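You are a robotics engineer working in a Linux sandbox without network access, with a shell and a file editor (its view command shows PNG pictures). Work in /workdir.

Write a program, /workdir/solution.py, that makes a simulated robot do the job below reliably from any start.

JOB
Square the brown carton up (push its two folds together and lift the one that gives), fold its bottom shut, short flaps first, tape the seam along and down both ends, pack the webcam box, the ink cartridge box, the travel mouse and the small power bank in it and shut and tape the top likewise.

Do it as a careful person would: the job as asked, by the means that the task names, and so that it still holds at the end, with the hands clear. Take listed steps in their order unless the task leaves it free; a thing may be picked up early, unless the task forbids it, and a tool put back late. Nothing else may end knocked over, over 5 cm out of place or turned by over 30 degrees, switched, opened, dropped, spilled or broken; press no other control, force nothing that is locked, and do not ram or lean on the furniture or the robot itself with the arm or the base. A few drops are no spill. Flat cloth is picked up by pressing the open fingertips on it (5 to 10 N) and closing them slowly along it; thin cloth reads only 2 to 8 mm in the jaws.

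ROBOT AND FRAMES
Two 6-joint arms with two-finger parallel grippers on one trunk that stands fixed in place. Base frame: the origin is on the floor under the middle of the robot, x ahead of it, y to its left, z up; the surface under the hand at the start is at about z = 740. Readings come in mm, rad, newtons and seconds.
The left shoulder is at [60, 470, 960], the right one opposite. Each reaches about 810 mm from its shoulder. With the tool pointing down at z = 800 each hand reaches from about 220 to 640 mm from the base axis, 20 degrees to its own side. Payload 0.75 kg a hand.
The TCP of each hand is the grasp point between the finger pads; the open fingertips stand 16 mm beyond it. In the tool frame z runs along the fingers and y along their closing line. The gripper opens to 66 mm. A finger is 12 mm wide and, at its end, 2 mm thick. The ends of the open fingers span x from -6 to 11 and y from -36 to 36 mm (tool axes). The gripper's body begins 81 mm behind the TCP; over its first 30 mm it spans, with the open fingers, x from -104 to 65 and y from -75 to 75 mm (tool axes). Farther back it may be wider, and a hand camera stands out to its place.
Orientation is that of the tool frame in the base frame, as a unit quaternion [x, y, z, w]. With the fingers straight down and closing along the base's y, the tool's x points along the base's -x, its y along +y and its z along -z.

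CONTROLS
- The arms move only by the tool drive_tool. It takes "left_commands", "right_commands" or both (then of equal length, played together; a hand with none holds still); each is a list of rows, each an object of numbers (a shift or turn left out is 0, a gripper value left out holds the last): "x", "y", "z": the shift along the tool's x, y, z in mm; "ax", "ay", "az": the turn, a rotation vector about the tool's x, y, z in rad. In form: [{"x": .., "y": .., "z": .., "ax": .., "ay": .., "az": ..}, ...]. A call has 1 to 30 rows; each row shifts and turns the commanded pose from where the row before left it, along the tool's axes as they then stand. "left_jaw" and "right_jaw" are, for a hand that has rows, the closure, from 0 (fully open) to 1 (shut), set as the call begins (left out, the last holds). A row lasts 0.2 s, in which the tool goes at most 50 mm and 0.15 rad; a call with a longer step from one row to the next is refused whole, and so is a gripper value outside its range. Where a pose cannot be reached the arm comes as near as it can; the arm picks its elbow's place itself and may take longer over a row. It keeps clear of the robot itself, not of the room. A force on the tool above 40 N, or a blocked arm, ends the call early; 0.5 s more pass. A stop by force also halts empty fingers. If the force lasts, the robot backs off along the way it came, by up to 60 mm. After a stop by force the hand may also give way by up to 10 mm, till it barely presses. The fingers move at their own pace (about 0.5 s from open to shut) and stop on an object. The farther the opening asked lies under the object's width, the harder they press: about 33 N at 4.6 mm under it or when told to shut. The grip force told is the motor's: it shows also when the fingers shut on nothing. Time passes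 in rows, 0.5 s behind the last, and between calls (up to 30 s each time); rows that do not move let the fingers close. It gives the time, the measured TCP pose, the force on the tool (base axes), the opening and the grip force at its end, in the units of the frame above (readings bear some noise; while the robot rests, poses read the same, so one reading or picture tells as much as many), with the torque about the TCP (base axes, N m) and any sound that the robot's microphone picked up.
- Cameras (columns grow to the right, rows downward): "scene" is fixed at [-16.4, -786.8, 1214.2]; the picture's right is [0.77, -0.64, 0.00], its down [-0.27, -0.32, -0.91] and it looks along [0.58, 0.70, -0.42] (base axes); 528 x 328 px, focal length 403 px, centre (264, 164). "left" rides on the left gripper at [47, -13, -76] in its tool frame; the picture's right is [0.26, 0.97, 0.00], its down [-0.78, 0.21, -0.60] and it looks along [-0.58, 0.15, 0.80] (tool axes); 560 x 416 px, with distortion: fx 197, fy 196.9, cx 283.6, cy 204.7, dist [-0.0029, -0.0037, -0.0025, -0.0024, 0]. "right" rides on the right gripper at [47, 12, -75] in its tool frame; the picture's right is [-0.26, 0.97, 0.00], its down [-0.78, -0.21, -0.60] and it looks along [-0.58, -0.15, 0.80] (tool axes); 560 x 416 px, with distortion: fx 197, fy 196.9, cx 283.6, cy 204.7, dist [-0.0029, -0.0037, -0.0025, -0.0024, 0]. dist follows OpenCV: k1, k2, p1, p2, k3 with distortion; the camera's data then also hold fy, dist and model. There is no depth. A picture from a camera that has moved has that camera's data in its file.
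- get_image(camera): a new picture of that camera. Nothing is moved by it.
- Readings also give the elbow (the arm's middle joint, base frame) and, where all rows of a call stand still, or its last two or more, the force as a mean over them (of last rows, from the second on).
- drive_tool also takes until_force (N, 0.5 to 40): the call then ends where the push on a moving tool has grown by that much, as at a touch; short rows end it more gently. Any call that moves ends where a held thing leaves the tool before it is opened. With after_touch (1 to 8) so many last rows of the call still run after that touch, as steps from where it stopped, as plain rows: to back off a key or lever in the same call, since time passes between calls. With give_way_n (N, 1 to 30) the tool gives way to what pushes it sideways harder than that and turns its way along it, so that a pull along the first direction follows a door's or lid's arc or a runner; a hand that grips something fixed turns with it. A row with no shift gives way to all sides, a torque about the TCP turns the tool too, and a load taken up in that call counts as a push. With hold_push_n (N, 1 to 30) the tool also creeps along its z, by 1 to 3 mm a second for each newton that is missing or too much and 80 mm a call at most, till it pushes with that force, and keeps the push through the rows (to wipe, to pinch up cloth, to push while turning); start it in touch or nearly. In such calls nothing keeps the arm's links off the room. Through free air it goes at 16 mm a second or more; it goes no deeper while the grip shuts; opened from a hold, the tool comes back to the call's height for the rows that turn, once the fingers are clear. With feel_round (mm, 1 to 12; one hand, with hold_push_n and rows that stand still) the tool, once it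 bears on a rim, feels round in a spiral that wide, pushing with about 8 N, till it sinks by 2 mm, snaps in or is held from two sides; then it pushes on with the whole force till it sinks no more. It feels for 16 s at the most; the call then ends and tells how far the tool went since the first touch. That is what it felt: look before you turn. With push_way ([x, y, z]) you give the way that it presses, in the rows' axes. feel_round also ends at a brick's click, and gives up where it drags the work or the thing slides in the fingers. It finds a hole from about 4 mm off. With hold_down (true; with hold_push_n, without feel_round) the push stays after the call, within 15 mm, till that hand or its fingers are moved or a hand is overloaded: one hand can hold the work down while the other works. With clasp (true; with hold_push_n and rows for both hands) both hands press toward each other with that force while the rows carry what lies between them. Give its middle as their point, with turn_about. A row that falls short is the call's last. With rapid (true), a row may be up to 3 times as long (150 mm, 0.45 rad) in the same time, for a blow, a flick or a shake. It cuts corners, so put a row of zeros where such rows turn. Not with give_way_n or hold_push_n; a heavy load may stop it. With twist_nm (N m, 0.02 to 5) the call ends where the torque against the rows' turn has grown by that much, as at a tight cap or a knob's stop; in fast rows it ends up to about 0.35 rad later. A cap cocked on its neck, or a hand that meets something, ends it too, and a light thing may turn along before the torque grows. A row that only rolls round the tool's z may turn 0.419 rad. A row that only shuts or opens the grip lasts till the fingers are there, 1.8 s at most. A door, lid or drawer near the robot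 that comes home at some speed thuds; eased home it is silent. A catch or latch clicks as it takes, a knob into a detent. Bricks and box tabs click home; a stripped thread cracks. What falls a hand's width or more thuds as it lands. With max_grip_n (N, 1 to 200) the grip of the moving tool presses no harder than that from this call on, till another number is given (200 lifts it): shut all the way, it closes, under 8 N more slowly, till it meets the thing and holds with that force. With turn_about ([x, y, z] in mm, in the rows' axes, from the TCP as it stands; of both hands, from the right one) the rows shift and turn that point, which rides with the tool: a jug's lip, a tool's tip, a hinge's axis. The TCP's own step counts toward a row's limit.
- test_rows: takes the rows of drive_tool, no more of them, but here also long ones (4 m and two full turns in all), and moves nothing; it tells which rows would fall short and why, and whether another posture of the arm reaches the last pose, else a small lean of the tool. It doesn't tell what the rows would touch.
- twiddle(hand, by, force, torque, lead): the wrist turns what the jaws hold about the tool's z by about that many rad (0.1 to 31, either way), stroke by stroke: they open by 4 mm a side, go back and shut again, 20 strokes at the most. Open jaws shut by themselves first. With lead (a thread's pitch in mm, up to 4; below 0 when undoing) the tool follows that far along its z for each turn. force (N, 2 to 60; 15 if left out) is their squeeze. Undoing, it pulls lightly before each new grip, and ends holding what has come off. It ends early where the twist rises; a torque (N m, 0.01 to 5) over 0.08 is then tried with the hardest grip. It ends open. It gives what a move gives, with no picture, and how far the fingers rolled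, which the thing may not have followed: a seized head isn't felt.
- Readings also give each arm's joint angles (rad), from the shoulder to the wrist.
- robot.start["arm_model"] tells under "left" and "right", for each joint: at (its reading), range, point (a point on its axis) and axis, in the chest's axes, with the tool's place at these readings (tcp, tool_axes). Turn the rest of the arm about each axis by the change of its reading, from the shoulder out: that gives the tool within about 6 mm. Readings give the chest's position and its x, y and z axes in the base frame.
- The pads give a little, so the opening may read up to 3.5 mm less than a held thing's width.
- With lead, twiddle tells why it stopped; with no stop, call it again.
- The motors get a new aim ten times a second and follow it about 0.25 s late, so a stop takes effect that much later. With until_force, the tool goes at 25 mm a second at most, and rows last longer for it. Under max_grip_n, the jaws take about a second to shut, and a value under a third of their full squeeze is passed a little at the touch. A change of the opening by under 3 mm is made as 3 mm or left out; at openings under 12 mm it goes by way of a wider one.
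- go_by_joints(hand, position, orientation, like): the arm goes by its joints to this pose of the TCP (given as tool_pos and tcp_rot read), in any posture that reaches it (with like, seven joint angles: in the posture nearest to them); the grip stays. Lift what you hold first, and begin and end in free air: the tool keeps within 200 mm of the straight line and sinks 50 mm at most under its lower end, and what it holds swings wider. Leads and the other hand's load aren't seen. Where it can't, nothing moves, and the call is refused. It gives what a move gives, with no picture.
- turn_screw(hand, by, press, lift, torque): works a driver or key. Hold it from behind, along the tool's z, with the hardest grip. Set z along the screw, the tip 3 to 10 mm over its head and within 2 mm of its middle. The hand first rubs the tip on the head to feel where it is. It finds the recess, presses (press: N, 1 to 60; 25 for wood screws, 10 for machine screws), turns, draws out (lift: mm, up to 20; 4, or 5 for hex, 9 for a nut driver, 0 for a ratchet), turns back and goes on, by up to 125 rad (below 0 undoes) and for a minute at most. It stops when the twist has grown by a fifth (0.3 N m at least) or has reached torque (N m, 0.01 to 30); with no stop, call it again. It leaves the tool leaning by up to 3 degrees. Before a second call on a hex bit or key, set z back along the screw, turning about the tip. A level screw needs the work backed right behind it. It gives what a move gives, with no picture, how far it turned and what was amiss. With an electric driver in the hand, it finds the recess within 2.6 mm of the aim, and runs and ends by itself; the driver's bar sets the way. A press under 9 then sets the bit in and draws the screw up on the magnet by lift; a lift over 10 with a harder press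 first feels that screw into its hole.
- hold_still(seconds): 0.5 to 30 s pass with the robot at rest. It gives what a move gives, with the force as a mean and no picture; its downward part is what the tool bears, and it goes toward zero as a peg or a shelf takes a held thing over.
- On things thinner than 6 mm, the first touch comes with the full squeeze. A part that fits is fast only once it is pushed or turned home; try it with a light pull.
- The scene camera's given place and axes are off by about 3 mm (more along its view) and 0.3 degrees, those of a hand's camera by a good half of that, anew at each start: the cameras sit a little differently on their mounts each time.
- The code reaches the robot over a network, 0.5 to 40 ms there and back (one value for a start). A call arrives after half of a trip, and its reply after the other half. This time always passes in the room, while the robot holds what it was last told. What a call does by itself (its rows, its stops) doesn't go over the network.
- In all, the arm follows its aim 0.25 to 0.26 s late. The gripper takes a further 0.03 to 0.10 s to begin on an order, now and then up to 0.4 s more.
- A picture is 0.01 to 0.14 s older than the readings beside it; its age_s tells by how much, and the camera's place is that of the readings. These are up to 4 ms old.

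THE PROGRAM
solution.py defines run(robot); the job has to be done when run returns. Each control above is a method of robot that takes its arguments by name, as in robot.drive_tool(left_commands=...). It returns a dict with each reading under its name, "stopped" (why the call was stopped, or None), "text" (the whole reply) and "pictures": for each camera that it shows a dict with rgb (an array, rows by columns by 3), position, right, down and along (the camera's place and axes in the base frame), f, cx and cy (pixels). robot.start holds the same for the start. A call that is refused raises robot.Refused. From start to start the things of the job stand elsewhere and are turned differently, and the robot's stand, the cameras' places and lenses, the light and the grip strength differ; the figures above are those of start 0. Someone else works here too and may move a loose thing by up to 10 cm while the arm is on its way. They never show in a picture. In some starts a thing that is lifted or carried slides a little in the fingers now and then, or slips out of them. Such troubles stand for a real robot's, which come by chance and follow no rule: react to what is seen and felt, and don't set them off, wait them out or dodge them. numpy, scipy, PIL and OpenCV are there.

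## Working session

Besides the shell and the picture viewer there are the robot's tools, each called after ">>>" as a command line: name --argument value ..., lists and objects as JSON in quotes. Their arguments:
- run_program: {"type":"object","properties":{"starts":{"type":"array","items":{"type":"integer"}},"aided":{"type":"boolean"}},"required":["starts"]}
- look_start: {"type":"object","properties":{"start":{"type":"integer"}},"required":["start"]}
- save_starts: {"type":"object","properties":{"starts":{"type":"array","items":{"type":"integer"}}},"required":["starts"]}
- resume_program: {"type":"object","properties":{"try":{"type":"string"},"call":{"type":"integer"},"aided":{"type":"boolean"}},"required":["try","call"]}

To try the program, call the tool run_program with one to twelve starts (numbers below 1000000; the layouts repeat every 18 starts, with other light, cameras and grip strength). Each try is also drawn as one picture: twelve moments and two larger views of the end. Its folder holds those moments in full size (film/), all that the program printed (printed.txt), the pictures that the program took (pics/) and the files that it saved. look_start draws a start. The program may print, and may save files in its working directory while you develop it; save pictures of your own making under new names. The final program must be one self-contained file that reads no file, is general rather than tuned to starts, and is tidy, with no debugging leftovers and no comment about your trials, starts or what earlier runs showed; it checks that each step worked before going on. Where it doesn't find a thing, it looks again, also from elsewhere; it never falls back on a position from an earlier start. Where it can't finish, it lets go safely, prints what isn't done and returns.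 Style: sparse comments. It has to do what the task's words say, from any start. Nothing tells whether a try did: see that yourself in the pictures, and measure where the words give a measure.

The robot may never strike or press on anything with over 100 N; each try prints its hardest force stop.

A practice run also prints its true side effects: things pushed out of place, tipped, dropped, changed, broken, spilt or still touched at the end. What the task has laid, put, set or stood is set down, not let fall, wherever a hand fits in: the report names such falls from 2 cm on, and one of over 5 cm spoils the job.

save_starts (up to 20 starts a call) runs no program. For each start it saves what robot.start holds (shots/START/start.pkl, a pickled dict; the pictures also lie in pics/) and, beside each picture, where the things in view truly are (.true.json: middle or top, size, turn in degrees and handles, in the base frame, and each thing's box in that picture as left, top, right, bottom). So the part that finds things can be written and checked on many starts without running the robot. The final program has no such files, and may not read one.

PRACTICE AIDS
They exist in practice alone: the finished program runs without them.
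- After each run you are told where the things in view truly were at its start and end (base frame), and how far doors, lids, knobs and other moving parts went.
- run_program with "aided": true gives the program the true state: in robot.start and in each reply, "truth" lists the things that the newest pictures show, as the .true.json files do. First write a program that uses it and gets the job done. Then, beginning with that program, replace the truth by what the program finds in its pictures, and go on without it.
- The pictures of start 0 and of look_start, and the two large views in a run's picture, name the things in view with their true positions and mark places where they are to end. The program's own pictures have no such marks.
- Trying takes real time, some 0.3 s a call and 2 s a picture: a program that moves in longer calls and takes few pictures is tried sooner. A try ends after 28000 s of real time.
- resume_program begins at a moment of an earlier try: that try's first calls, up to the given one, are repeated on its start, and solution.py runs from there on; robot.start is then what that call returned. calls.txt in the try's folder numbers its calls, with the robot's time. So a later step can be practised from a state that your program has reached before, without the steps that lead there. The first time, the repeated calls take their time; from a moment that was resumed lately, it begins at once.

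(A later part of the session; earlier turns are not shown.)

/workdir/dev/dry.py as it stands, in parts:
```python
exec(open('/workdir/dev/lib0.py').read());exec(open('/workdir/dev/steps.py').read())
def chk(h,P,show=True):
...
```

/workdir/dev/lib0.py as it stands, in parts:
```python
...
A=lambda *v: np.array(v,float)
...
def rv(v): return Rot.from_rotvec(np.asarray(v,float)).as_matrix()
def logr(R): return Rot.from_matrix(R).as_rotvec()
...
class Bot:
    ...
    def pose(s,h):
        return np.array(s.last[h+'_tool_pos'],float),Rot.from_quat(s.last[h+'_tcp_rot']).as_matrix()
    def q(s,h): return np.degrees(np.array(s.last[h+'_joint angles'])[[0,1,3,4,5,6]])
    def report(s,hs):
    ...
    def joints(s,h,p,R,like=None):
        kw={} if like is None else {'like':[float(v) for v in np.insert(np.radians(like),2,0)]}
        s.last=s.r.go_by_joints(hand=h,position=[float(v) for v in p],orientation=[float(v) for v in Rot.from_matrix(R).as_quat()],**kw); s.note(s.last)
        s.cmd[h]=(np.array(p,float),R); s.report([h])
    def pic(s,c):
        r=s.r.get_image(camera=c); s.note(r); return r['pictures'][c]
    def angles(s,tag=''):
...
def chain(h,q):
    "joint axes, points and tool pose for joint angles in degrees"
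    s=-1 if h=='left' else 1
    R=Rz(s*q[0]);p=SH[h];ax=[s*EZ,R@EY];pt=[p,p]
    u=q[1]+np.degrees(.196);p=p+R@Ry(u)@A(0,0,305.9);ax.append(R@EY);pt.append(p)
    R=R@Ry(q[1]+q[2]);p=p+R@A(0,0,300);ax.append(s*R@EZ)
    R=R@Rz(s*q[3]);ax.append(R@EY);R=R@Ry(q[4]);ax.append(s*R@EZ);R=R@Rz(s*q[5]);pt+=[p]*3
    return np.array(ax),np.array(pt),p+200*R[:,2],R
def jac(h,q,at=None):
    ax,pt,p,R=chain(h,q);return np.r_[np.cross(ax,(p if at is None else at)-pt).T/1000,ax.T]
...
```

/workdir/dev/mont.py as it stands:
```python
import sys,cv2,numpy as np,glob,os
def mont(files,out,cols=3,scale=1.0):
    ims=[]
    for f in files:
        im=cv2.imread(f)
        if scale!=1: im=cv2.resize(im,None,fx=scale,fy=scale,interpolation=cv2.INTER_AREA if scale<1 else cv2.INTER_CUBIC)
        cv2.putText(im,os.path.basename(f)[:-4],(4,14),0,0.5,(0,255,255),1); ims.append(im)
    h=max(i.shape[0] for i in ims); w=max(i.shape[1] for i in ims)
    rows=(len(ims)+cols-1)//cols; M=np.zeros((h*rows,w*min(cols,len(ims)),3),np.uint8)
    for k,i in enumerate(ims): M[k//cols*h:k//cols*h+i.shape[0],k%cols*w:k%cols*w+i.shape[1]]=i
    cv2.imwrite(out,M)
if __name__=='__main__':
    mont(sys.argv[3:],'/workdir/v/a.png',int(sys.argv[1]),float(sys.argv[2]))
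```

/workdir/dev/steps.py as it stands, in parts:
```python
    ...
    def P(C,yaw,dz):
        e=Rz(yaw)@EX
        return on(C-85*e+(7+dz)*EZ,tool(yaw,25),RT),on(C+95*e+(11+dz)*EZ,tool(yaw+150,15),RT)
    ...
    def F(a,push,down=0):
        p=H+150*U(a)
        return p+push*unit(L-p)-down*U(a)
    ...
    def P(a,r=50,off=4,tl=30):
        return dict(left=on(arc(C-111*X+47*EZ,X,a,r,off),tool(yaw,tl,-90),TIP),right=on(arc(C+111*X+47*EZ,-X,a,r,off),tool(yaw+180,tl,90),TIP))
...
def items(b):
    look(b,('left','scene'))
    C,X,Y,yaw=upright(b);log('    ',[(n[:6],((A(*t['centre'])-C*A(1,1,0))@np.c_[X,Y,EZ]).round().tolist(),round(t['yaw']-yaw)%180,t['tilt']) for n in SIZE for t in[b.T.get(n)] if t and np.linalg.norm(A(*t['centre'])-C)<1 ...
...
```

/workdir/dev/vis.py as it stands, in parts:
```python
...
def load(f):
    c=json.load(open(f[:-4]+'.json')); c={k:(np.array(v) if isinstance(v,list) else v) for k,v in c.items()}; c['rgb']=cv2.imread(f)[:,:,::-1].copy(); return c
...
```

View /workdir/v/a.png

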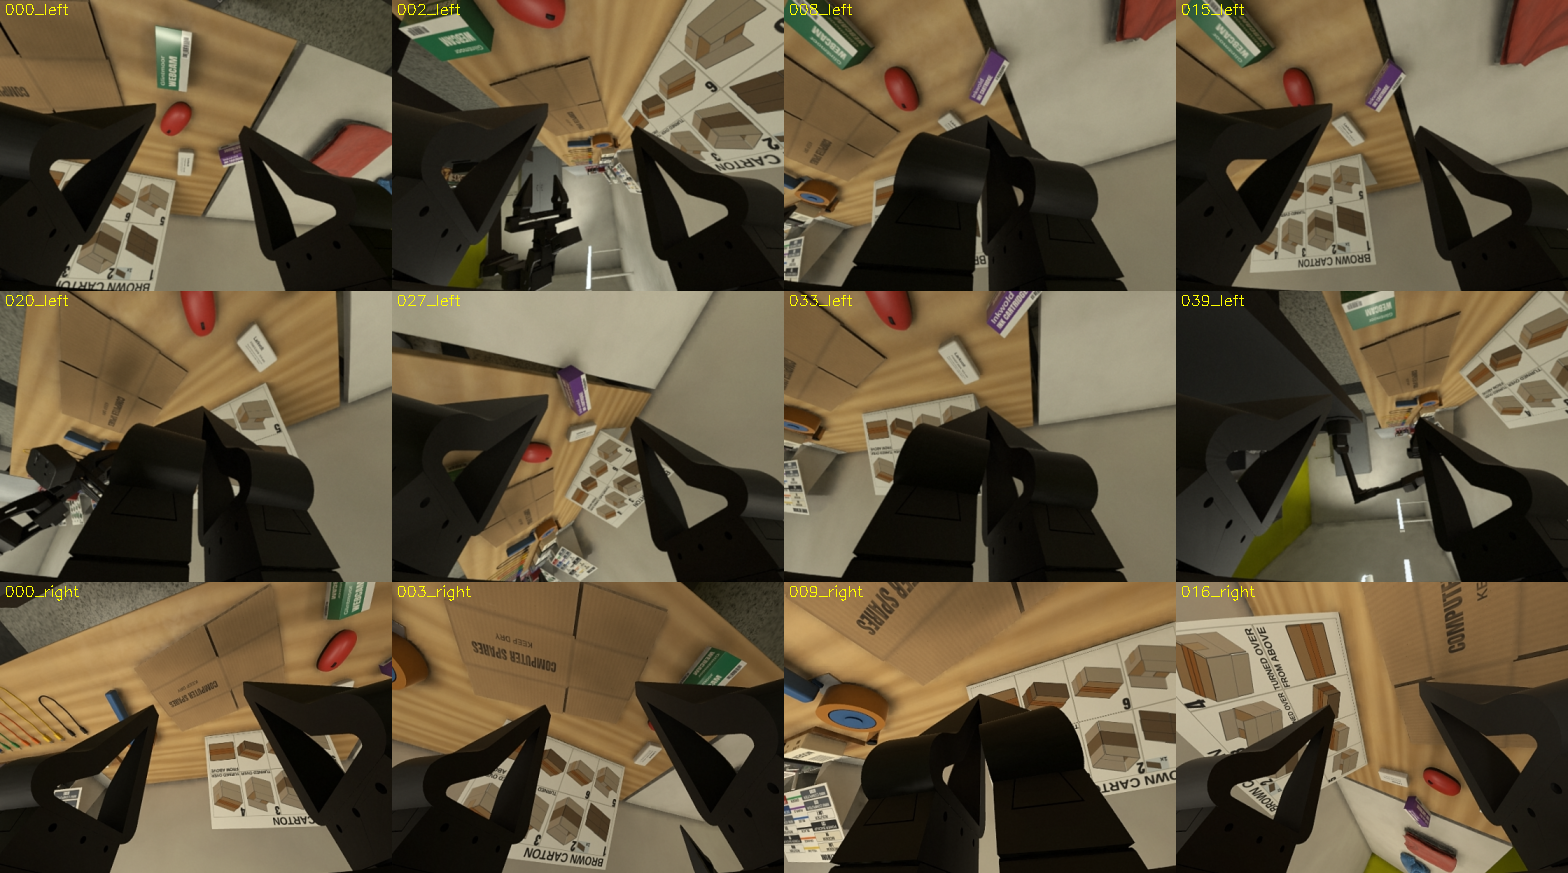

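```bash
cd /workdir; cat > dev/ba.py <<'E'
import sys;exec(open('/workdir/dev/lib0.py').read())
from scipy.optimize import least_squares
from scipy.sparse import lil_matrix
run=sys.argv[1]
s,L,T=pickle.load(open(f'/workdir/runs/{run}/cal.pkl','rb'))
V=[dict(s['pictures']['scene'],h='scene',rd=s)]+[dict(s['pictures'][h],h=h,rd=s) for h in('left','right')]
for c,r,l,rr in L:
    if l is not None: V+=[dict(l,h='left',rd=r),dict(rr,h='right',rd=r)]
sift=cv2.SIFT_create(0,4,0.015)
for v in V:
    g=cv2.cvtColor(v['rgb'],cv2.COLOR_RGB2GRAY);m=(cv2.erode((cv2.GaussianBlur(g,(0,0),3)>45).astype(np.uint8),np.ones((5,5))))
    k,d=sift.detectAndCompute(cv2.resize(g,None,fx=2,fy=2,interpolation=cv2.INTER_CUBIC),cv2.resize(m,None,fx=2,fy=2))
    px=np.array([x.pt for x in k])/2-.25
    K=np.array([[v['f'],0,v['cx']],[0,v.get('fy',v['f']),v['cy']],[0,0,1]])
    v['xy']=cv2.undistortPoints(px[:,None]+.5,K,np.array(v.get('dist',np.zeros(5))))[:,0];d=np.sqrt(d/d.sum(1,keepdims=True));v['d']=d
    v['R']=np.c_[v['right'],v['down'],v['along']];v['R']=Rot.from_matrix(v['R']).as_matrix()
def ray(v,i): d=v['R']@np.c_[v['xy'][i],np.ones(len(i))].T;return (d/np.linalg.norm(d,axis=0)).T
bf=cv2.BFMatcher();par={}
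def find(a):
    while par.setdefault(a,a)!=a: a=par[a]
    return a
for a in range(len(V)):
  for b in range(a):
    M=[m for m,n in bf.knnMatch(V[a]['d'],V[b]['d'],2) if m.distance<.72*n.distance]
    if len(M)<12: continue
    i=np.array([m.queryIdx for m in M]);j=np.array([m.trainIdx for m in M]);ra,rb=ray(V[a],i),ray(V[b],j);t=V[a]['position']-V[b]['position']
    n=np.cross(t,ra);n/=np.linalg.norm(n,axis=1)[:,None];ok=np.abs((n*rb).sum(1))<.2;i,j=i[ok],j[ok]
    if len(i)<12: continue
    E,mask=cv2.findEssentialMat(V[a]['xy'][i],V[b]['xy'][j],np.eye(3),cv2.RANSAC,.999,.004)
    if E is None or mask.sum()<12: continue
    for x,y in zip(i[mask[:,0]>0],j[mask[:,0]>0]): par[find((a,x))]=find((b,y))
G={}
for k in list(par): G.setdefault(find(k),[]).append(k)
obs=[];P=[]
for g in G.values():
    if len(g)<3 or len({a for a,_ in g})<len(g): continue
    Aa=np.zeros((3,3));bb=np.zeros(3)
    for a,x in g:
        d=ray(V[a],[x])[0];W=np.eye(3)-np.outer(d,d);Aa+=W;bb+=W@V[a]['position']
    if np.linalg.eigvalsh(Aa)[0]<.03: continue
    p=np.linalg.solve(Aa,bb)
    if not(650<p[2]<1100 and 100<p[0]<950) or min((p-V[a]['position'])@V[a]['along'] for a,_ in g)<80: continue
    obs+=[(a,len(P),*V[a]['xy'][x]) for a,x in g];P.append(p)
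obs=np.array(obs);ci=obs[:,0].astype(int);pi=obs[:,1].astype(int);n=len(V);P=np.array(P);print(len(P),np.bincount(ci,minlength=n))
R0=np.array([v['R'] for v in V]);C0=np.array([v['position'] for v in V]);F=np.array([v['f'] for v in V])
sg=np.array([[.3*.0175]*3+[3]*3 if v['h']=='scene' else [.06]*3+[8]*3 for v in V])
def res(x,w):
    c=x[:6*n].reshape(n,6)*sg;Q=x[6*n:].reshape(-1,3);R=Rot.from_rotvec(c[:,:3]).as_matrix()@R0
    d=np.einsum('kji,kj->ki',R[ci],Q[pi]-(C0+c[:,3:])[ci]);return np.r_[((d[:,:2]/d[:,2:]-obs[:,2:])*F[ci,None]*w[:,None]).ravel(),x[:6*n]*.5]
import scipy.sparse as sp, scipy.sparse.linalg as spl
x=np.r_[np.zeros(6*n),P.ravel()];m=len(obs);w=np.ones(m)
for it in range(40):
    r0=res(x,np.ones(m));e=np.linalg.norm(r0[:2*m].reshape(-1,2),axis=1);sc=max(.6,12*.8**it);w=1/np.sqrt(1+(e/sc)**2);r=res(x,w)
    rows=np.arange(2*m);I=[];J=[];D=[]
    for k in range(9):
        dx=np.zeros_like(x)
        if k<6: dx[k:6*n:6]=1e-4;col=np.repeat(ci*6+k,2)
        else: dx[6*n+k-6::3]=1e-4;col=np.repeat(6*n+pi*3+k-6,2)
        I.append(rows);J.append(col);D.append((res(x+dx,w)-r)[:2*m]/1e-4)
    I.append(2*m+np.arange(6*n));J.append(np.arange(6*n));D.append(np.full(6*n,.5))
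    Jm=sp.csr_matrix((np.concatenate(D),(np.concatenate(I),np.concatenate(J))));H=Jm.T@Jm
    x-=spl.spsolve((H+1e-4*sp.eye(len(x))).tocsc(),Jm.T@r)
print('median',np.median(e));c=x[:6*n].reshape(n,6)*sg;Q=x[6*n:].reshape(-1,3);tb=Q[(np.abs(Q[:,2]-745)<9)&(Q[:,0]<560)];print('table z',np.median(tb[:,2]),len(tb))
out=[]
for h in('scene','left','right'):
  for k,v in enumerate(V):
    if v['h']!=h: continue
    if h=='scene': print('scene',np.degrees(c[k,:3]),c[k,3:]);continue
    r=v['rd'];Rt=Rot.from_quat(r[h+'_tcp_rot']).as_matrix();p=A(*r[h+'_tool_pos']);dR=rv(c[k,:3]);dp=C0[k]+c[k,3:]+dR@(p-C0[k])-p;q=np.degrees(r[h+'_joint angles'])[[0,1,3,4,5,6]]
    ni=((ci==k)&(e<1.5)).sum();out.append((h,q,c[k,:3],dp,ni))
    print(h[0],'%3d'%ni,'q',q.round().astype(int),'rot',np.degrees(c[k,:3]),'tool',np.degrees(Rt.T@c[k,:3]),'dTCP',dp,'tool',Rt.T@dp)
pickle.dump(out,open(f'/workdir/runs/{run}/ba.pkl','wb'))
E
time python3 dev/ba.py 041_start17; time python3 dev/ba.py 041_start3
```

```text
1109 [160 176 226 111 374 153 149 333 209 101 183 122 177 111 186 140 136  97  83 124  94 144  79 125 124  94 135 294  60 116   0  48 268  98  52]
median 0.20575455656926483
table z 751.2593057760854 188
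scene [ 0.   0.3 -0.2] [-0.4 -2.7  0.2]
l 168 q [53 23 76  0 83 53] rot [ 0.9 -1.6 -0.9] tool [-0.9 -1.6  0.8] dTCP [-0.4 -1.7 -0.2] tool [ 0.4 -1.7  0.2]
l 103 q [ 28  31  70  36  61 -91] rot [ 1.6 -0.9 -0.7] tool [0.2 1.5 1.2] dTCP [-0.5  2.2 -5. ] tool [ 4.4 -2.1  2.6]
l 144 q [ 27  19  79   1  77 -15] rot [ 1.5 -1.1 -0.8] tool [-1.8  0.2  1. ] dTCP [-1.   0.4  0.2] tool [ 1.  -0.4 -0.2]
l 314 q [29 16 83  0 77 -7] rot [ 1.5 -1.1 -0.8] tool [-1.8 -0.1  1. ] dTCP [-1.1  0.3  0.4] tool [ 1.  -0.4 -0.5]
l  87 q [ 45  30  58   0  75 -10] rot [ 1.  -1.5 -0.6] tool [-1.5 -0.1  1.1] dTCP [-1.6  0.8 -1.2] tool [ 1.8 -0.9  0.6]
l 114 q [ 42  -9 133 -48  38  -5] rot [ 1.  -0.9 -1.8] tool [-0.9 -0.5  2. ] dTCP [-0.6 -1.5  1.4] tool [-1.5  0.2 -1.6]
l 100 q [32 13 94 -5 47  2] rot [ 1.3 -1.1 -1.2] tool [-1.  -0.3  1.8] dTCP [-2.1 -1.6  0.4] tool [ 0.6 -2.4 -1. ]
l 124 q [  27   -7  119   53   56 -113] rot [ 1.8 -0.7 -1.1] tool [1.  1.5 1.2] dTCP [-0.8  4.6 -4.6] tool [ 5.6 -3.3 -0.3]
l  92 q [ 34   4 107  -7  47 109] rot [ 1.6 -1.1 -1.2] tool [ 0.5 -1.2  1.8] dTCP [ 2.  -4.9  3. ] tool [ 3.9 -4.3 -1.4]
l 116 q [ 40   1 107  -5  45 175] rot [ 1.5 -1.4 -1.1] tool [1.3 0.  1.9] dTCP [ 3.3 -2.1  2.6] tool [ 4.5 -1.2 -0.6]
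l 139 q [ 40   1 107  -3  45 175] rot [ 1.5 -1.4 -1.1] tool [1.3 0.  1.9] dTCP [ 3.4 -1.9  2.6] tool [ 4.5 -1.3 -0.7]
l 121 q [ 39   1 107  -2  45 175] rot [ 1.5 -1.3 -1.1] tool [ 1.3 -0.   1.9] dTCP [ 3.4 -1.7  2.5] tool [ 4.3 -1.3 -0.6]
l  85 q [31  8 96 -1 74  5] rot [ 1.4 -1.1 -1. ] tool [-1.7 -0.4  1.1] dTCP [-0.9  0.5  0.6] tool [ 1.   0.1 -0.6]
l 282 q [41 26 53 -1 98 23] rot [ 1.2 -1.4 -0.3] tool [-1.6 -1.   0.4] dTCP [-1.  -1.7  0. ] tool [ 0.5 -1.9 -0.1]
l 104 q [ 56  17  93 -29  39  51] rot [ 0.8 -1.4 -1.4] tool [-0.1 -0.9  1.9] dTCP [-4.  -4.  -0.1] tool [ 1.7 -5.3 -1.1]
l  46 q [ 51   5 109 -23  59  84] rot [ 0.8 -1.4 -1.5] tool [ 0.3 -1.5  1.6] dTCP [ 0.6 -3.9  1.3] tool [ 0.4 -3.9 -1.4]
l  87 q [ 19  21  82  13  71 -39] rot [ 1.7 -1.  -0.8] tool [-1.6  0.9  1.1] dTCP [-2.3  1.7 -0.1] tool [ 2.7 -0.9 -0.5]
r 201 q [39  3 85  0 93 39] rot [-1.8 -1.8 -0.8] tool [ 1.7 -1.8  0.9] dTCP [ 4.6 -0.4  0.6] tool [-4.6 -0.4 -0.6]
r 343 q [43 18 82  0 79  3] rot [-1.6 -1.9 -0.3] tool [ 2.5 -0.4  0.2] dTCP [4.1 0.8 0.2] tool [-3.6 -2.1 -0.1]
r 140 q [ 31  19  93 -17  48  48] rot [-1.2 -1.5  0.6] tool [ 0.6 -1.6 -1. ] dTCP [2.6 3.9 2.1] tool [-2.7  4.3 -0.9]
r 196 q [ 37  19  92 -24  52 -43] rot [-1.1 -1.7  0.5] tool [ 1.7  0.9 -0.9] dTCP [3.5 4.4 3.4] tool [-4.  -4.9 -1.8]
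r 177 q [ 33  17 103 -22  30 -66] rot [-1.  -1.2  1. ] tool [ 0.8  0.7 -1.5] dTCP [1.4 6.2 2.2] tool [-4.8 -4.7 -0.3]
r 163 q [ 39   4 111   9  39  75] rot [-1.2 -1.   0.5] tool [ 0.2 -1.1 -1.1] dTCP [1.3 3.  1. ] tool [1.  3.2 0.5]
r 170 q [18  2 98  4 69 54] rot [-2.1 -0.8 -0.2] tool [ 1.2 -1.9 -0.2] dTCP [ 2.5 -0.2  0.2] tool [-2.1  1.3  0.2]
r 131 q [ 18  15  90  28  65 -76] rot [-2.4 -0.4 -0.1] tool [ 0.6  2.4 -0.3] dTCP [ 1.   0.7 -3.8] tool [ 1.1 -0.8  3.7]
r  74 q [ 40   1 105  22  64 -47] rot [-2.  -1.3 -0. ] tool [ 1.6  1.8 -0.3] dTCP [ 2.4 -0.2 -3.1] tool [ 0.8 -2.9  2.6]
r  80 q [ 39   3  99  16  68 -69] rot [-1.8 -1.4 -0.2] tool [ 0.9  2.1 -0.2] dTCP [ 3.9 -0.6 -2.8] tool [ 2.3 -3.5  2.5]
r  76 q [ 39   3  98  13  68 -75] rot [-1.7 -1.9 -0.3] tool [ 1.2  2.2 -0.3] dTCP [ 2.2 -0.4 -5.2] tool [ 2.5 -1.3  4.9]
r 110 q [ 38   0 102  11  67 -73] rot [-1.9 -1.4 -0.2] tool [ 0.8  2.2 -0.3] dTCP [ 4.1  0.3 -1.4] tool [ 1.3 -3.8  1.7]
r 130 q [ 1 17 97  0 58 -4] rot [-2.2 -0.3  0.4] tool [ 2.1 -0.1 -0.7] dTCP [1.8 0.4 0.6] tool [-1.9  0.2 -0.3]
r  52 q [ 16  -6 125 -18  46  36] rot [-1.5 -0.9  0.9] tool [ 1.  -1.3 -1.2] dTCP [3.3 1.2 2.6] tool [-3.9  1.6 -1.5]
r   0 q [ 16   8  99 -34  59  93] rot [0. 0. 0.] tool [0. 0. 0.] dTCP [0. 0. 0.] tool [0. 0. 0.]
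r 243 q [  8 -10 111  32  63 -74] rot [-2.4  0.2 -0.2] tool [ 0.6  2.3 -0.3] dTCP [ 0.7  0.1 -4. ] tool [ 2.  -0.3  3.5]
r  50 q [ 19 -15 128 -42  58 -21] rot [-1.5 -1.5  0.9] tool [ 2.3  0.1 -0.6] dTCP [5.6 3.  5.1] tool [-4.6 -6.  -3.1]
506 [ 69   0 125  31 148   1 132  53 193  35  70   0 132 194  14   0 106 126  13 181 175  93 118  27   4   1   5  29  27  18 116  27  33  10  57]
median 0.24020502577151132
table z 753.2501056200449 78
scene [-0.1 -0.2  0. ] [-2.6  0.7  1.4]
l   0 q [-18   4 103   0  75 -18] rot [0. 0. 0.] tool [0. 0. 0.] dTCP [0. 0. 0.] tool [0. 0. 0.]
l  26 q [ 39  -3 121  -6  27  99] rot [-2.6  0.6  1.8] tool [ 1.  1. -3.] dTCP [-1.9 -0.9  1.6] tool [ 1.8 -0.  -2. ]
l   1 q [ 27   4 107   1  69 -41] rot [-2.  -1.5  2.7] tool [-0.6 -2.4 -2.7] dTCP [ 5.8 -1.7  3.4] tool [-3.8  4.7 -3.4]
l  49 q [ 16   3 109  30  56 -47] rot [-1.6  1.2  2.2] tool [ 0.8 -1.  -2.7] dTCP [-0.2  3.2  2.4] tool [ 1.1  1.3 -3.6]
l  27 q [ 23 -14 125  10  50  50] rot [-1.8  0.3  2.2] tool [ 1.2  0.3 -2.6] dTCP [ 0.4 -3.5 -0.9] tool [ 1.6 -2.6  1.8]
l   0 q [ 47  -4 123 -44  59  91] rot [0. 0. 0.] tool [0. 0. 0.] dTCP [0. 0. 0.] tool [0. 0. 0.]
l 182 q [ 42 -14 121  26  32  67] rot [-1.9  1.5  1.8] tool [ 0.9  0.5 -2.8] dTCP [-1.3 -0.2  3.5] tool [ 1.7 -1.8 -2.8]
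l   0 q [ 41  14  89 -19  65 134] rot [0. 0. 0.] tool [0. 0. 0.] dTCP [0. 0. 0.] tool [0. 0. 0.]
l 123 q [48  0 99 -5 75 56] rot [-1.6  0.4  2. ] tool [ 1.3  0.5 -2.2] dTCP [-2.8 -1.8  1.7] tool [ 2.7 -1.5 -2. ]
l 172 q [ 26   5 109  47  33  27] rot [-1.8  1.2  2. ] tool [ 0.9 -0.  -2.8] dTCP [-0.4 -0.2  2.6] tool [ 0.5 -1.8 -1.8]
l  80 q [ 41  -4 119 -29  45  58] rot [-2.5  0.4  1.7] tool [ 1.3  0.4 -2.7] dTCP [-2.3 -1.7  1. ] tool [ 1.5 -1.7 -2.1]
l  24 q [ 17 -18 115  23  75  -3] rot [-1.2  0.4  2.3] tool [ 1.  -0.8 -2.3] dTCP [-2.8 -1.5  0.4] tool [ 2.3 -2.3  0.1]
l   1 q [ 35  -1 114   3  63 -63] rot [-0.4 -0.6  1.9] tool [-0.8 -0.2 -1.9] dTCP [3.2 0.6 0.8] tool [ 0.9  3.1 -0.8]
l  26 q [ 69  -1 103 -37  72  74] rot [-2.9  0.6  1.1] tool [ 1.7  0.6 -2.6] dTCP [-1.8  0.1 -4.1] tool [ 3.8 -0.4  2.2]
l  18 q [ 55  15  91 -53  66 -17] rot [-2.7  0.   0.4] tool [ 0.3 -1.5 -2.2] dTCP [-4.9  0.7  1.8] tool [ 1.5 -2.1 -4.5]
l  25 q [ 44  -5 104   4  74  57] rot [0.4 1.5 2.2] tool [-0.8  1.  -2.4] dTCP [ 1.1 -8.9 12.8] tool [  1.1 -10.6 -11.4]
l   7 q [ 39 -14 133  -4  35 -65] rot [-1.9  0.7  1.7] tool [-0.2 -1.1 -2.4] dTCP [-2.   5.9  3.2] tool [ 4.6 -1.7 -5. ]
r 118 q [ 19  -1 104   0  78  19] rot [-0.8  0.2 -0.7] tool [0.8 0.2 0.7] dTCP [ 1.2 -6.1 -5.3] tool [-1.3 -6.1  5.3]
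r 139 q [ 13 -14 113   8  76 -65] rot [-0.8  0.3 -0.6] tool [0.  0.8 0.6] dTCP [ 0.6  1.  -5.7] tool [-0.2 -0.2  5.8]
r 124 q [ 38  19  70  -1  90 -12] rot [-0.8  0.4 -0.9] tool [0.2 0.9 0.9] dTCP [ 4.  -1.6 -2.1] tool [-1.2 -4.1  2.2]
r 178 q [  6 -18 115  17  68 -42] rot [-0.5  0.5 -0.4] tool [0.2 0.7 0.4] dTCP [ 2.4 -0.  -4.7] tool [ 0.2 -2.   4.9]
r  66 q [39 15 96 -3 64 11] rot [-0.8  0.8 -0.6] tool [0.3 1.1 0.6] dTCP [ 5.  -3.  -1.9] tool [-2.7 -5.   2.4]
r 128 q [ 15 -23 122  -3  73 -46] rot [-0.8  0.2 -0.7] tool [0.3 0.9 0.6] dTCP [ 2.4 -0.1 -4.9] tool [-0.8 -1.5  5.2]
r  14 q [ 14  -6 119  -3  61  29] rot [-0.5 -0.  -0.2] tool [ 0.5 -0.1  0.1] dTCP [ 1.1 -8.  -5.3] tool [-2.3 -7.6  5.6]
r  96 q [46 13 97  1 67 54] rot [-1.4  1.5 -1.1] tool [1.6 1.3 1.1] dTCP [ 2.8 -1.8  6. ] tool [-3.2 -1.1 -6.1]
r  13 q [  19   26   87   52   63 -116] rot [ 0.4  1.3 -0.1] tool [-0.6 -0.7  1. ] dTCP [-2.9  7.1 -2.4] tool [-3.8  1.4  6.9]
r 167 q [ -6 -25 131  27  55 -79] rot [-0.3  0.5 -0.3] tool [-0.2  0.5  0.4] dTCP [ 2.8  2.3 -3.9] tool [-1.  -0.5  5.2]
r 110 q [   2   10   83    0   82 -113] rot [-0.7  0.1 -0.9] tool [-0.4  0.7  0.8] dTCP [-3.9  2.6 -6.1] tool [-4.2  3.   5.7]
r   3 q [  26   -9  130    2   54 -113] rot [-1.1  1.2 -0.6] tool [-1.6 -0.1  0.6] dTCP [-1.5  0.9  0.1] tool [-1.7  0.3 -0.1]
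r   5 q [ 25   6 100  41  68 -19] rot [0.  0.4 0.3] tool [-0.3  0.4 -0. ] dTCP [ 1.4 -2.4 -4.9] tool [ 0.9 -5.1  2.2]
r  26 q [ 37  15  76  -2  85 -74] rot [-1.2  0.5 -1.1] tool [-0.9  1.   1. ] dTCP [ 0.1  4.4 -1.6] tool [-4.1 -1.6  1.6]
r 109 q [  6 -25 125  16  69 -63] rot [-0.6  0.5 -0.5] tool [-0.   0.7  0.5] dTCP [ 2.2  1.  -5. ] tool [-0.1 -1.4  5.4]
r  28 q [ 13  -3 116 -31  51  78] rot [-0.6  0.3 -0.8] tool [ 0.9 -0.3  0.3] dTCP [ 0.6 -7.8  1.7] tool [-6.3 -4.7  1.2]
r  56 q [ 30  -2 100  -9  72  42] rot [-0.9  0.5 -0.7] tool [1.1 0.4 0.4] dTCP [ 4.8 -5.7 -3.4] tool [-4.7 -4.8  4.6]
real	0m48.925s
user	1m0.893s
sys	0m1.746s

real	0m15.353s
user	0m18.785s
sys	0m1.090s
```

```bash
cd /workdir; cat > /tmp/f.py <<'E'
exec(open('/workdir/dev/lib0.py').read())
np.set_printoptions(precision=2)
def grav(h,q):
    ax,pt,p,R=chain(h,q);w=pt[3];el=pt[2];sh=pt[1]
    ms=[((sh+el)/2,.8,1),((el+w)/2,.8,2),(w+90*R[:,2],.9,5)]
    return np.array([sum(m*ax[j]@np.cross((c-pt[j])/1000,A(0,0,-9.8)) for c,m,l in ms if l>=j) for j in range(6)])
for run in('041_start17','041_start3'):
  D=pickle.load(open(f'/workdir/runs/{run}/ba.pkl','rb'))
  for h in('left','right'):
    d=[x for x in D if x[0]==h and x[4]>45]
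    for mode in('q','q+base','q+base+sag','q+base+cam'):
        M=[];y=[]
        for _,q,r,dp,ni in d:
            J=jac(h,q);J=np.r_[J[:3]*1000,J[3:]*200];cols=[J*.035];ax,pt,p,R=chain(h,q)
            if 'base' in mode: cols.append(np.r_[np.eye(3)*3,np.zeros((3,3))]);cols.append(np.r_[np.cross(np.eye(3),p-A(400,0,750)).T,np.eye(3)*200]*.004)
            if 'sag' in mode: cols.append((J*grav(h,q)*A(0,.004,.008,.02,.02,0))[:,1:5])
            if 'cam' in mode: cols.append(np.r_[R*2,np.zeros((3,3))]);cols.append(np.r_[np.cross(R.T,R@A(-47,0,76)).T,R*200]*.003)
            M.append(np.hstack(cols));y.append(np.r_[dp,r*200])
        M=np.vstack(M);y=np.hstack(y);x=np.linalg.solve(M.T@M+np.eye(M.shape[1])*.5,M.T@y);e=(y-M@x).reshape(-1,6)
        print(run,h,len(d),mode,'rms mm %.2f deg %.2f'%(np.sqrt((e[:,:3]**2).sum(1).mean()),np.degrees(np.sqrt((e[:,3:]**2).sum(1).mean())/200)),'dq',np.degrees(x[:6]*.035),x[6:])
E
python3 /tmp/f.py
```

```text
041_start17 left 17 q rms mm 3.22 deg 0.21 dq [ 0.7  -0.05  0.09 -1.85 -0.31  0.11] []
041_start17 left 17 q+base rms mm 2.87 deg 0.19 dq [ 0.54  0.74 -0.52 -1.6  -0.56 -0.12] [-1.06  0.97  0.57  1.14 -0.27  0.2 ]
041_start17 left 17 q+base+sag rms mm 2.54 deg 0.28 dq [ 0.52  1.29 -0.58 -1.54 -0.36 -0.15] [-0.99  0.97  1.16  0.83 -0.98  0.15 -0.17 -0.05  0.8  -0.8 ]
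041_start17 left 17 q+base+cam rms mm 0.70 deg 0.12 dq [ 0.56  0.19  0.04 -1.66 -0.49  0.02] [ 0.14  0.28 -0.01  1.07 -0.36 -0.25  1.43 -0.72 -0.65  0.5  -0.44  0.05]
041_start17 right 16 q rms mm 1.48 deg 0.21 dq [ 0.95  0.34 -0.41 -2.65 -0.28  1.66] []
041_start17 right 16 q+base rms mm 1.13 deg 0.17 dq [ 0.74 -0.1   0.22 -2.6  -0.49  1.44] [ 0.43  0.76  0.03 -0.33  0.25 -0.03]
041_start17 right 16 q+base+sag rms mm 1.11 deg 0.17 dq [ 0.73 -0.03 -0.2  -2.58 -0.46  1.41] [ 0.39  0.75  0.06 -0.35  0.22 -0.05 -0.03  0.23  0.12 -0.18]
041_start17 right 16 q+base+cam rms mm 1.10 deg 0.14 dq [ 0.77 -0.13  0.24 -2.58 -0.57  1.44] [ 0.42  0.7   0.06 -0.4   0.3  -0.01  0.1  -0.06  0.1  -0.05  0.59  0.07]
041_start3 left 5 q rms mm 2.33 deg 0.42 dq [-0.11 -0.54  0.41  1.09 -0.46  1.86] []
041_start3 left 5 q+base rms mm 1.50 deg 0.23 dq [ 0.23  0.6  -0.72  0.75 -0.44  2.13] [-1.37  1.17  0.86 -1.53  0.71  0.31]
041_start3 left 5 q+base+sag rms mm 1.42 deg 0.23 dq [ 0.29  0.97 -0.65  0.71 -0.4   2.23] [-1.37  1.26  0.94 -1.62  0.7   0.27 -0.28 -0.06  0.22 -0.2 ]
041_start3 left 5 q+base+cam rms mm 1.00 deg 0.15 dq [ 0.12  0.21 -0.22  0.76 -0.44  2.17] [-0.13  0.66  0.41 -0.87  0.48 -0.22  1.16  0.07 -0.88  1.43 -0.05 -0.1 ]
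041_start3 right 11 q rms mm 5.24 deg 0.64 dq [-0.12  0.58 -0.12 -0.48  0.15  0.63] []
041_start3 right 11 q+base rms mm 3.91 deg 0.62 dq [-0.35 -1.19  0.77 -0.55  0.65  0.51] [ 1.39  1.33 -2.22 -0.35  2.18  0.25]
041_start3 right 11 q+base+sag rms mm 3.59 deg 0.62 dq [-0.19 -1.63  0.26 -0.85  0.95  0.68] [ 1.36  1.6  -2.23  0.35  2.95  0.12  0.21  0.33 -0.82 -2.75]
041_start3 right 11 q+base+cam rms mm 2.72 deg 0.55 dq [ 0.07 -0.83  0.02 -0.82  0.96  0.74] [-0.14  1.01 -0.75  2.18  2.98 -0.54 -1.88 -0.53  1.67  3.22  1.76  0.07]
```

```bash
cd /workdir
python3 dev/mont.py 4 0.75 $(for i in $(seq 0 15); do echo shots/$i/pics/000_scene.png; done)
```

```text
(no output)
```

View /workdir/v/a.png

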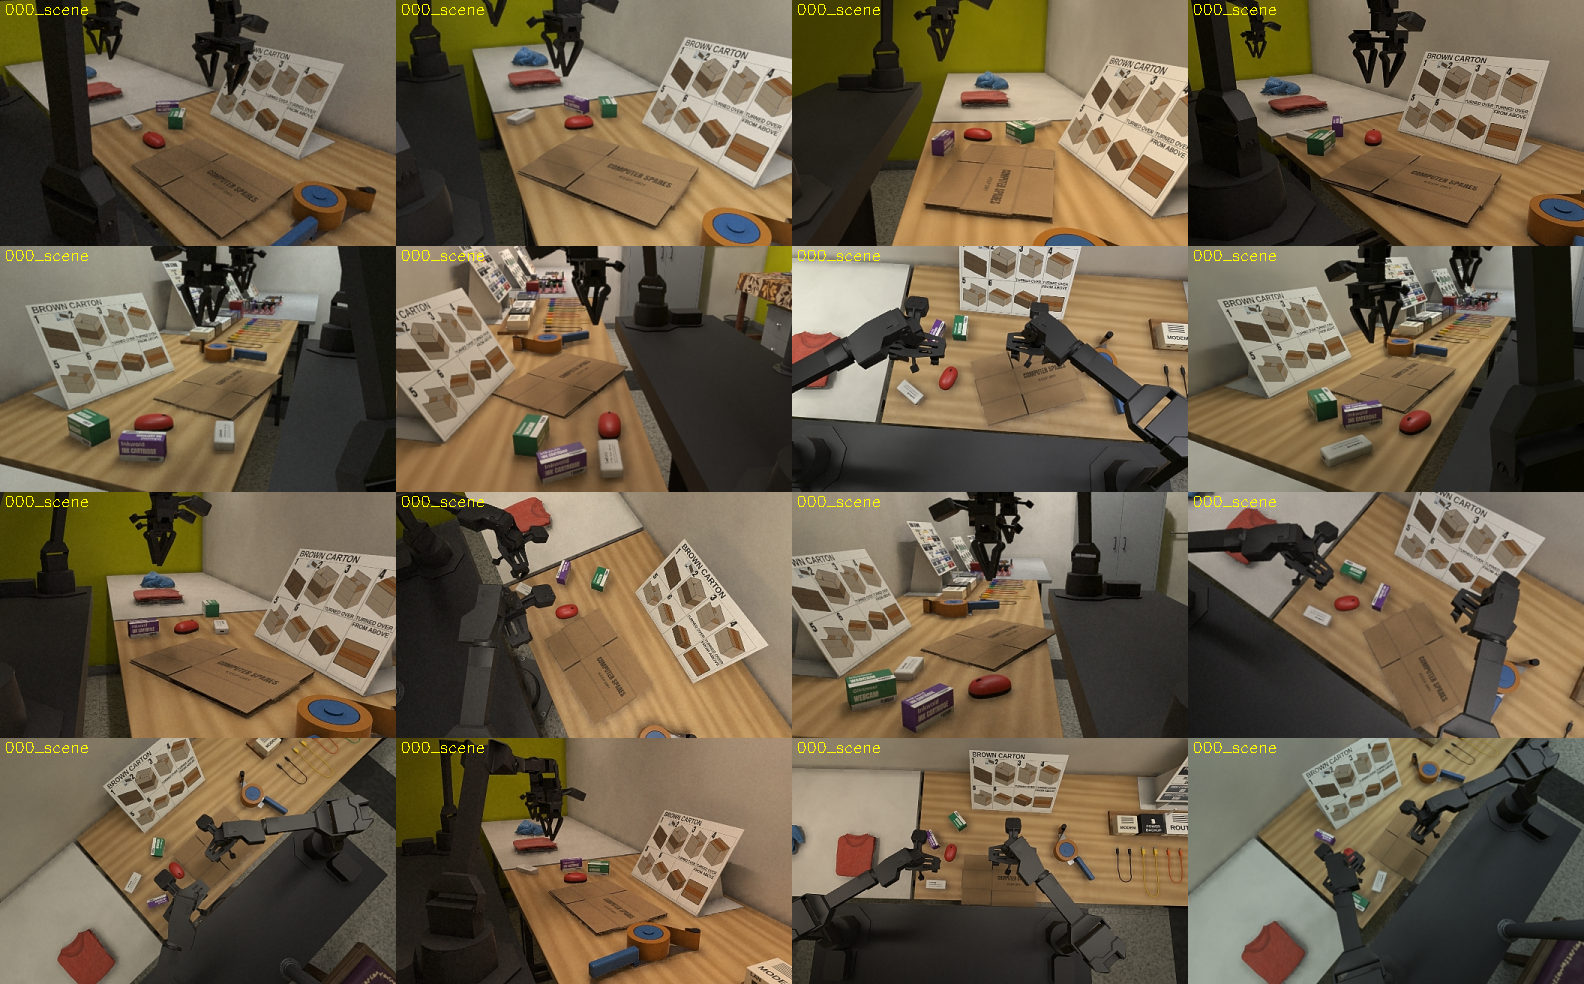

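```bash
cd /workdir; ls runs/053_start17/pics/*.png | grep -v scene | tr '\n' ' ' | sed 's/runs.053_start17.pics.//g'; ls runs/054_start17/pics/*.png | grep -v scene; ls runs/042_start17/pics/*.png | grep -v scene;  ls runs/055_start17/pics/*.png | grep -v scene
```

```text
341_left.png 344_left.png 349_left.png 354_left.png 358_left.png 362_left.png 366_left.png 371_left.png 374_left.png 379_left.png 384_left.png 388_left.png 392_left.png 396_left.png 401_left.png 404_left.png 409_left.png 411_left.png 413_left.png 418_left.png 423_left.png 427_left.png 431_left.png 435_left.png 440_left.png 443_left.png 448_left.png 453_left.png 457_left.png 461_left.png 465_left.png 497_left.png 498_right.png runs/054_start17/pics/499_left.png
runs/054_start17/pics/500_right.png
runs/042_start17/pics/251_left.png
runs/042_start17/pics/257_left.png
runs/055_start17/pics/545_right.png
runs/055_start17/pics/593_left.png
runs/055_start17/pics/599_left.png
```

```bash
cd /workdir; p=runs/053_start17/pics; python3 dev/mont.py 3 1 $p/341_left.png $p/354_left.png $p/440_left.png $p/457_left.png runs/054_start17/pics/499_left.png runs/054_start17/pics/500_right.png runs/042_start17/pics/251_left.png runs/042_start17/pics/257_left.png runs/055_start17/pics/599_left.png
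```

```text
(no output)
```

View /workdir/v/a.png

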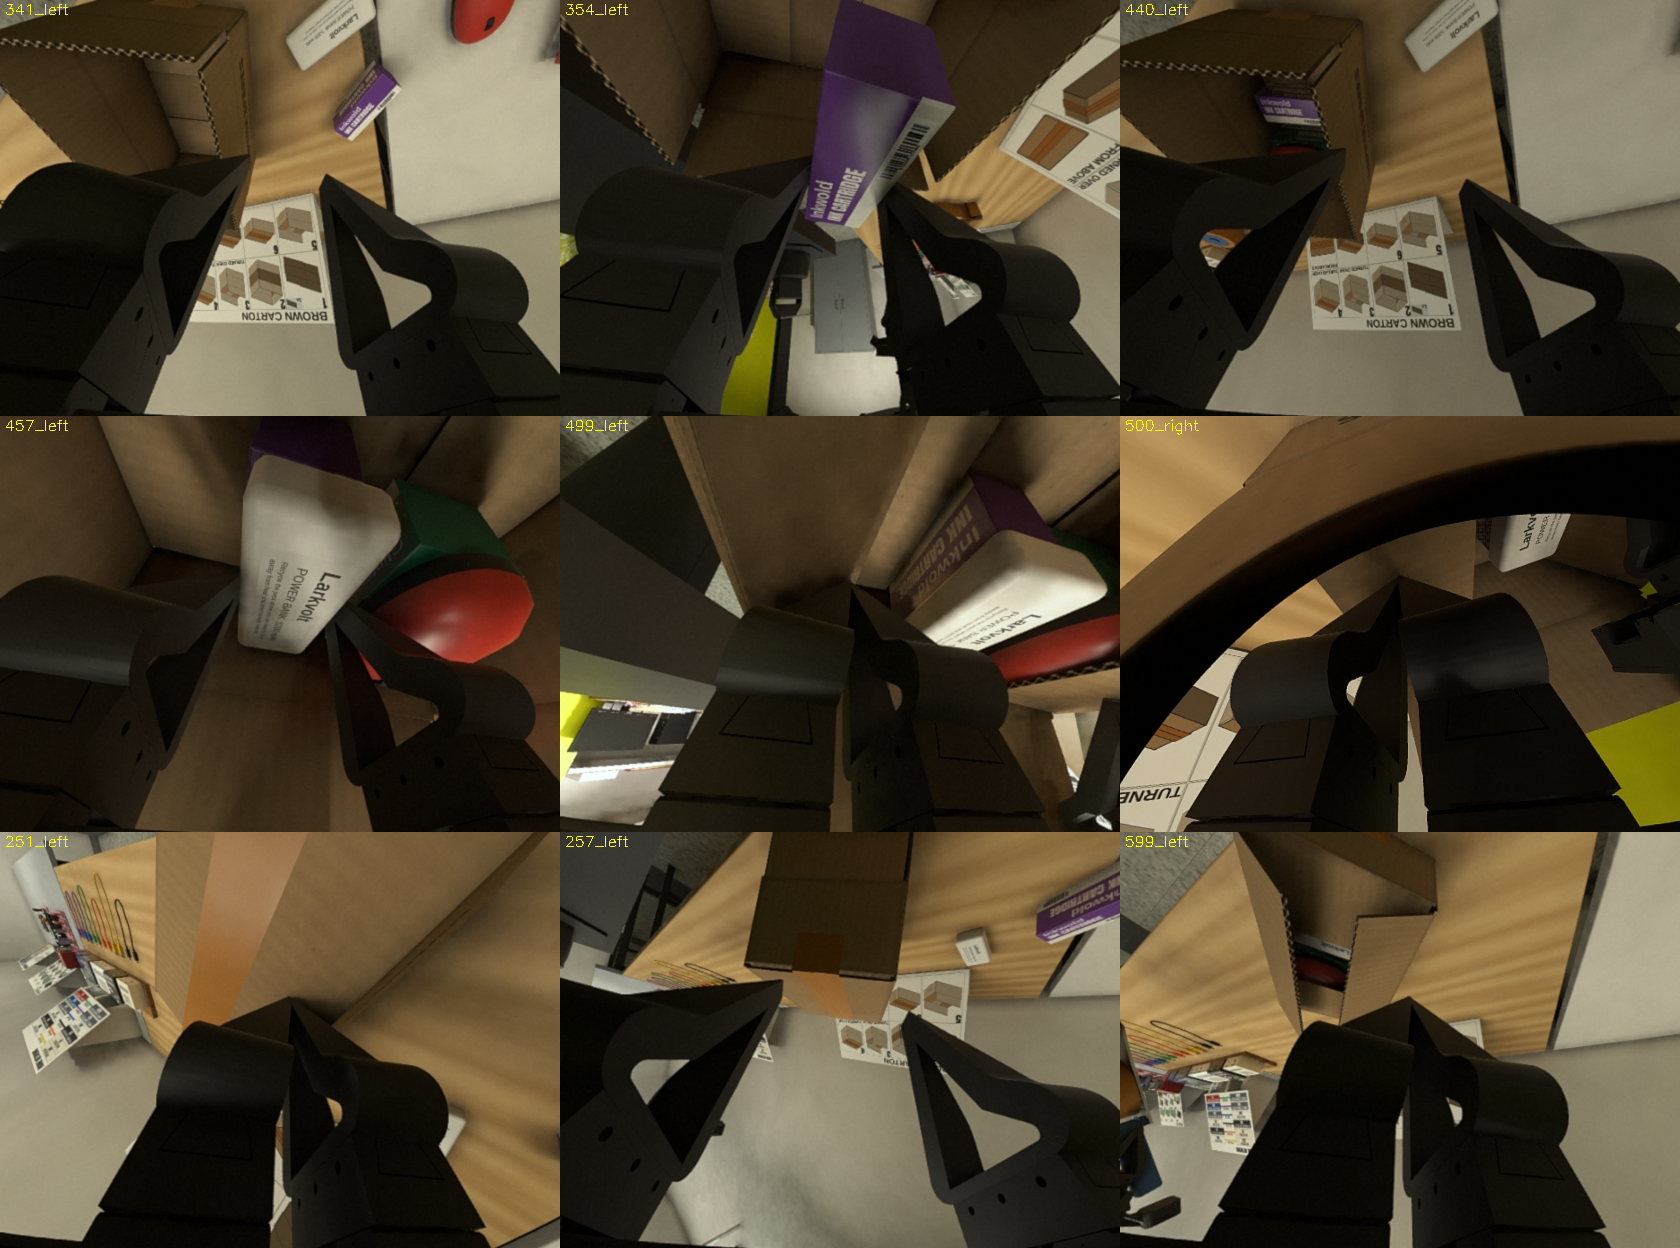

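```bash
cd /workdir
python3 - <<'E'
exec(open('/workdir/dev/lib0.py').read())
for i in range(18):
    s=pickle.load(open(f'/workdir/shots/{i}/start.pkl','rb'));o=[]
    for h in('left','right'):
        q=np.degrees(s[h+'_joint angles'])[[0,1,3,4,5,6]];p,R=chain(h,q)[2:];Rr=Rot.from_quat(s[h+'_tcp_rot']).as_matrix()
        c=s['pictures'][h];o+=[A(*s[h+'_tool_pos']).round(),p-s[h+'_tool_pos'],round(np.degrees(np.linalg.norm(logr(R@Rr.T))),2)]
    print(i,s['chest position'],*o,Rr.T@(c['position']-s[h+'_tool_pos']),c['f'],c['rgb'].shape[:2],s['pictures']['scene']['rgb'].shape[:2])
print(s.keys()); print({k:v for k,v in c.items() if k!='rgb'})
E
```

```text
0 [0.1, 0.1, 959.8] [ 346.   69. 1031.] [ 0.4  0.2 -0. ] 0.06 [ 427. -339. 1017.] [-0.  -0.1 -0.6] 0.06 [ 47.5  11.5 -74. ] 197.0 (416, 560) (328, 528)
1 [0.0, 0.1, 960.0] [ 278.   80. 1069.] [-0.3 -0.1 -0.2] 0.2 [ 356. -283. 1019.] [-0.1  0.5  0.2] 0.09 [ 47.8  13.2 -74.5] 197.0 (416, 560) (328, 528)
2 [-0.2, -0.0, 960.1] [ 322.  147. 1048.] [ 0.3  0.2 -0.6] 0.07 [ 325. -137. 1030.] [-0.1 -0.3 -0.2] 0.11 [ 47.5  13.2 -74.5] 197.0 (416, 560) (328, 528)
3 [0.1, 0.0, 960.2] [404. 580. 968.] [ 0.1 -0.3  0.3] 0.18 [ 386. -358.  993.] [ 0.   0.4 -0. ] 0.15 [ 47.4  11.6 -74.3] 197.0 (416, 560) (328, 528)
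4 [0.0, 0.0, 960.1] [ 342.   88. 1020.] [ 0.3 -0.  -0.6] 0.17 [ 339. -244. 1051.] [-0.5  0.3 -0.5] 0.11 [ 46.5  11.5 -74.1] 197.0 (416, 560) (328, 528)
5 [-0.1, -0.0, 960.1] [ 324.  142. 1034.] [ 0.  -0.3  0.4] 0.2 [ 333. -115. 1013.] [-0.4  0.2 -0.4] 0.14 [ 46.6  13.6 -74.2] 197.0 (416, 560) (328, 528)
6 [-0.1, -0.0, 960.0] [ 326.  137. 1041.] [-0.1 -0.2  0.1] 0.06 [ 380. -172.  968.] [ 0.2 -0.5 -0.3] 0.18 [ 47.9  12.8 -74.5] 197.0 (416, 560) (328, 528)
7 [0.1, 0.0, 960.1] [374. 184. 976.] [ 0.3 -0.1 -0.1] 0.09 [ 272.  -98. 1058.] [-0.6  0.3 -0.3] 0.21 [ 46.5  12.2 -74.5] 197.0 (416, 560) (328, 528)
8 [-0.1, -0.1, 960.1] [381. 169. 986.] [ 0.1  0.1 -0.6] 0.13 [ 342.  -84. 1002.] [-0.   0.2  0. ] 0.14 [ 47.9  11.7 -74.4] 197.0 (416, 560) (328, 528)
9 [0.1, 0.0, 960.0] [ 328.  132. 1008.] [-0.3 -0.2 -0.2] 0.12 [ 274.  -91. 1075.] [-0.3  0.1 -0.7] 0.17 [ 46.2  12.4 -74.6] 197.0 (416, 560) (328, 528)
10 [-0.0, 0.3, 960.1] [334. 115. 990.] [ 0.   0.1 -0.3] 0.12 [ 317. -156. 1051.] [-0.4  0.5 -0.3] 0.11 [ 48.2  11.9 -73.9] 197.0 (416, 560) (328, 528)
11 [-0.1, -0.0, 960.2] [ 347.   66. 1008.] [ 0.   0.3 -0. ] 0.17 [ 468. -359. 1015.] [-0.3  0.5 -0.3] 0.17 [ 47.5  13.4 -74.6] 197.0 (416, 560) (328, 528)
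12 [0.1, -0.1, 960.0] [ 270.  106. 1067.] [ 0.   0.2 -0.3] 0.06 [ 334. -114.  986.] [0.1 0.1 0.1] 0.1 [ 46.1  12.5 -74.1] 197.0 (416, 560) (328, 528)
13 [0.0, 0.1, 959.9] [388. 291. 982.] [-0.2  0.2 -0.8] 0.18 [342. -80. 991.] [-0.5  0.1  0.1] 0.09 [ 48.   13.1 -74.7] 197.0 (416, 560) (328, 528)
14 [0.1, 0.0, 959.8] [338. 102. 972.] [-0.5 -0.1  0.1] 0.1 [ 351. -227. 1065.] [-0.2 -0.4 -0.9] 0.13 [ 46.7  11.8 -74.4] 197.0 (416, 560) (328, 528)
15 [0.1, 0.0, 960.0] [372. 255. 977.] [-0.1 -0.5 -0. ] 0.11 [281. -61. 945.] [-0.1  0.1  0.1] 0.07 [ 46.2  13.1 -74.2] 197.0 (416, 560) (328, 528)
16 [-0.2, -0.1, 960.1] [ 332.  121. 1034.] [-0.2  0.  -0.5] 0.12 [ 375. -181.  969.] [-0.3  0.1 -0.3] 0.08 [ 47.8  13.1 -74.3] 197.0 (416, 560) (328, 528)
17 [-0.0, -0.0, 960.0] [338. 102. 969.] [ 0.3 -0.1 -0.7] 0.11 [ 347. -233. 1067.] [ 0.  -0.3 -1.2] 0.12 [ 48.2  12.2 -74. ] 197.0 (416, 560) (328, 528)
dict_keys(['stopped', 'text', 'clock', 'left_tool_pos', 'left_tcp_rot', 'left_force', 'left_moment', 'left_opening', 'left_finger_force', 'left_joint angles', 'left_elbow', 'right_tool_pos', 'right_tcp_rot', 'right_force', 'right_moment', 'right_opening', 'right_finger_force', 'right_joint angles', 'right_elbow', 'chest position', 'chest axes', 'pictures', 'arm_model'])
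{'position': array([ 300. , -220. , 1141.3]), 'right': array([ 0.3,  1. , -0. ]), 'down': array([ 0.8, -0.2,  0.6]), 'along': array([ 0.6, -0.2, -0.8]), 'f': 197.0, 'cx': 283.6, 'cy': 204.7, 'fy': 196.9, 'dist': array([-0., -0., -0., -0.,  0.]), 'model': 'radial', 'age_s': 0.033}
```

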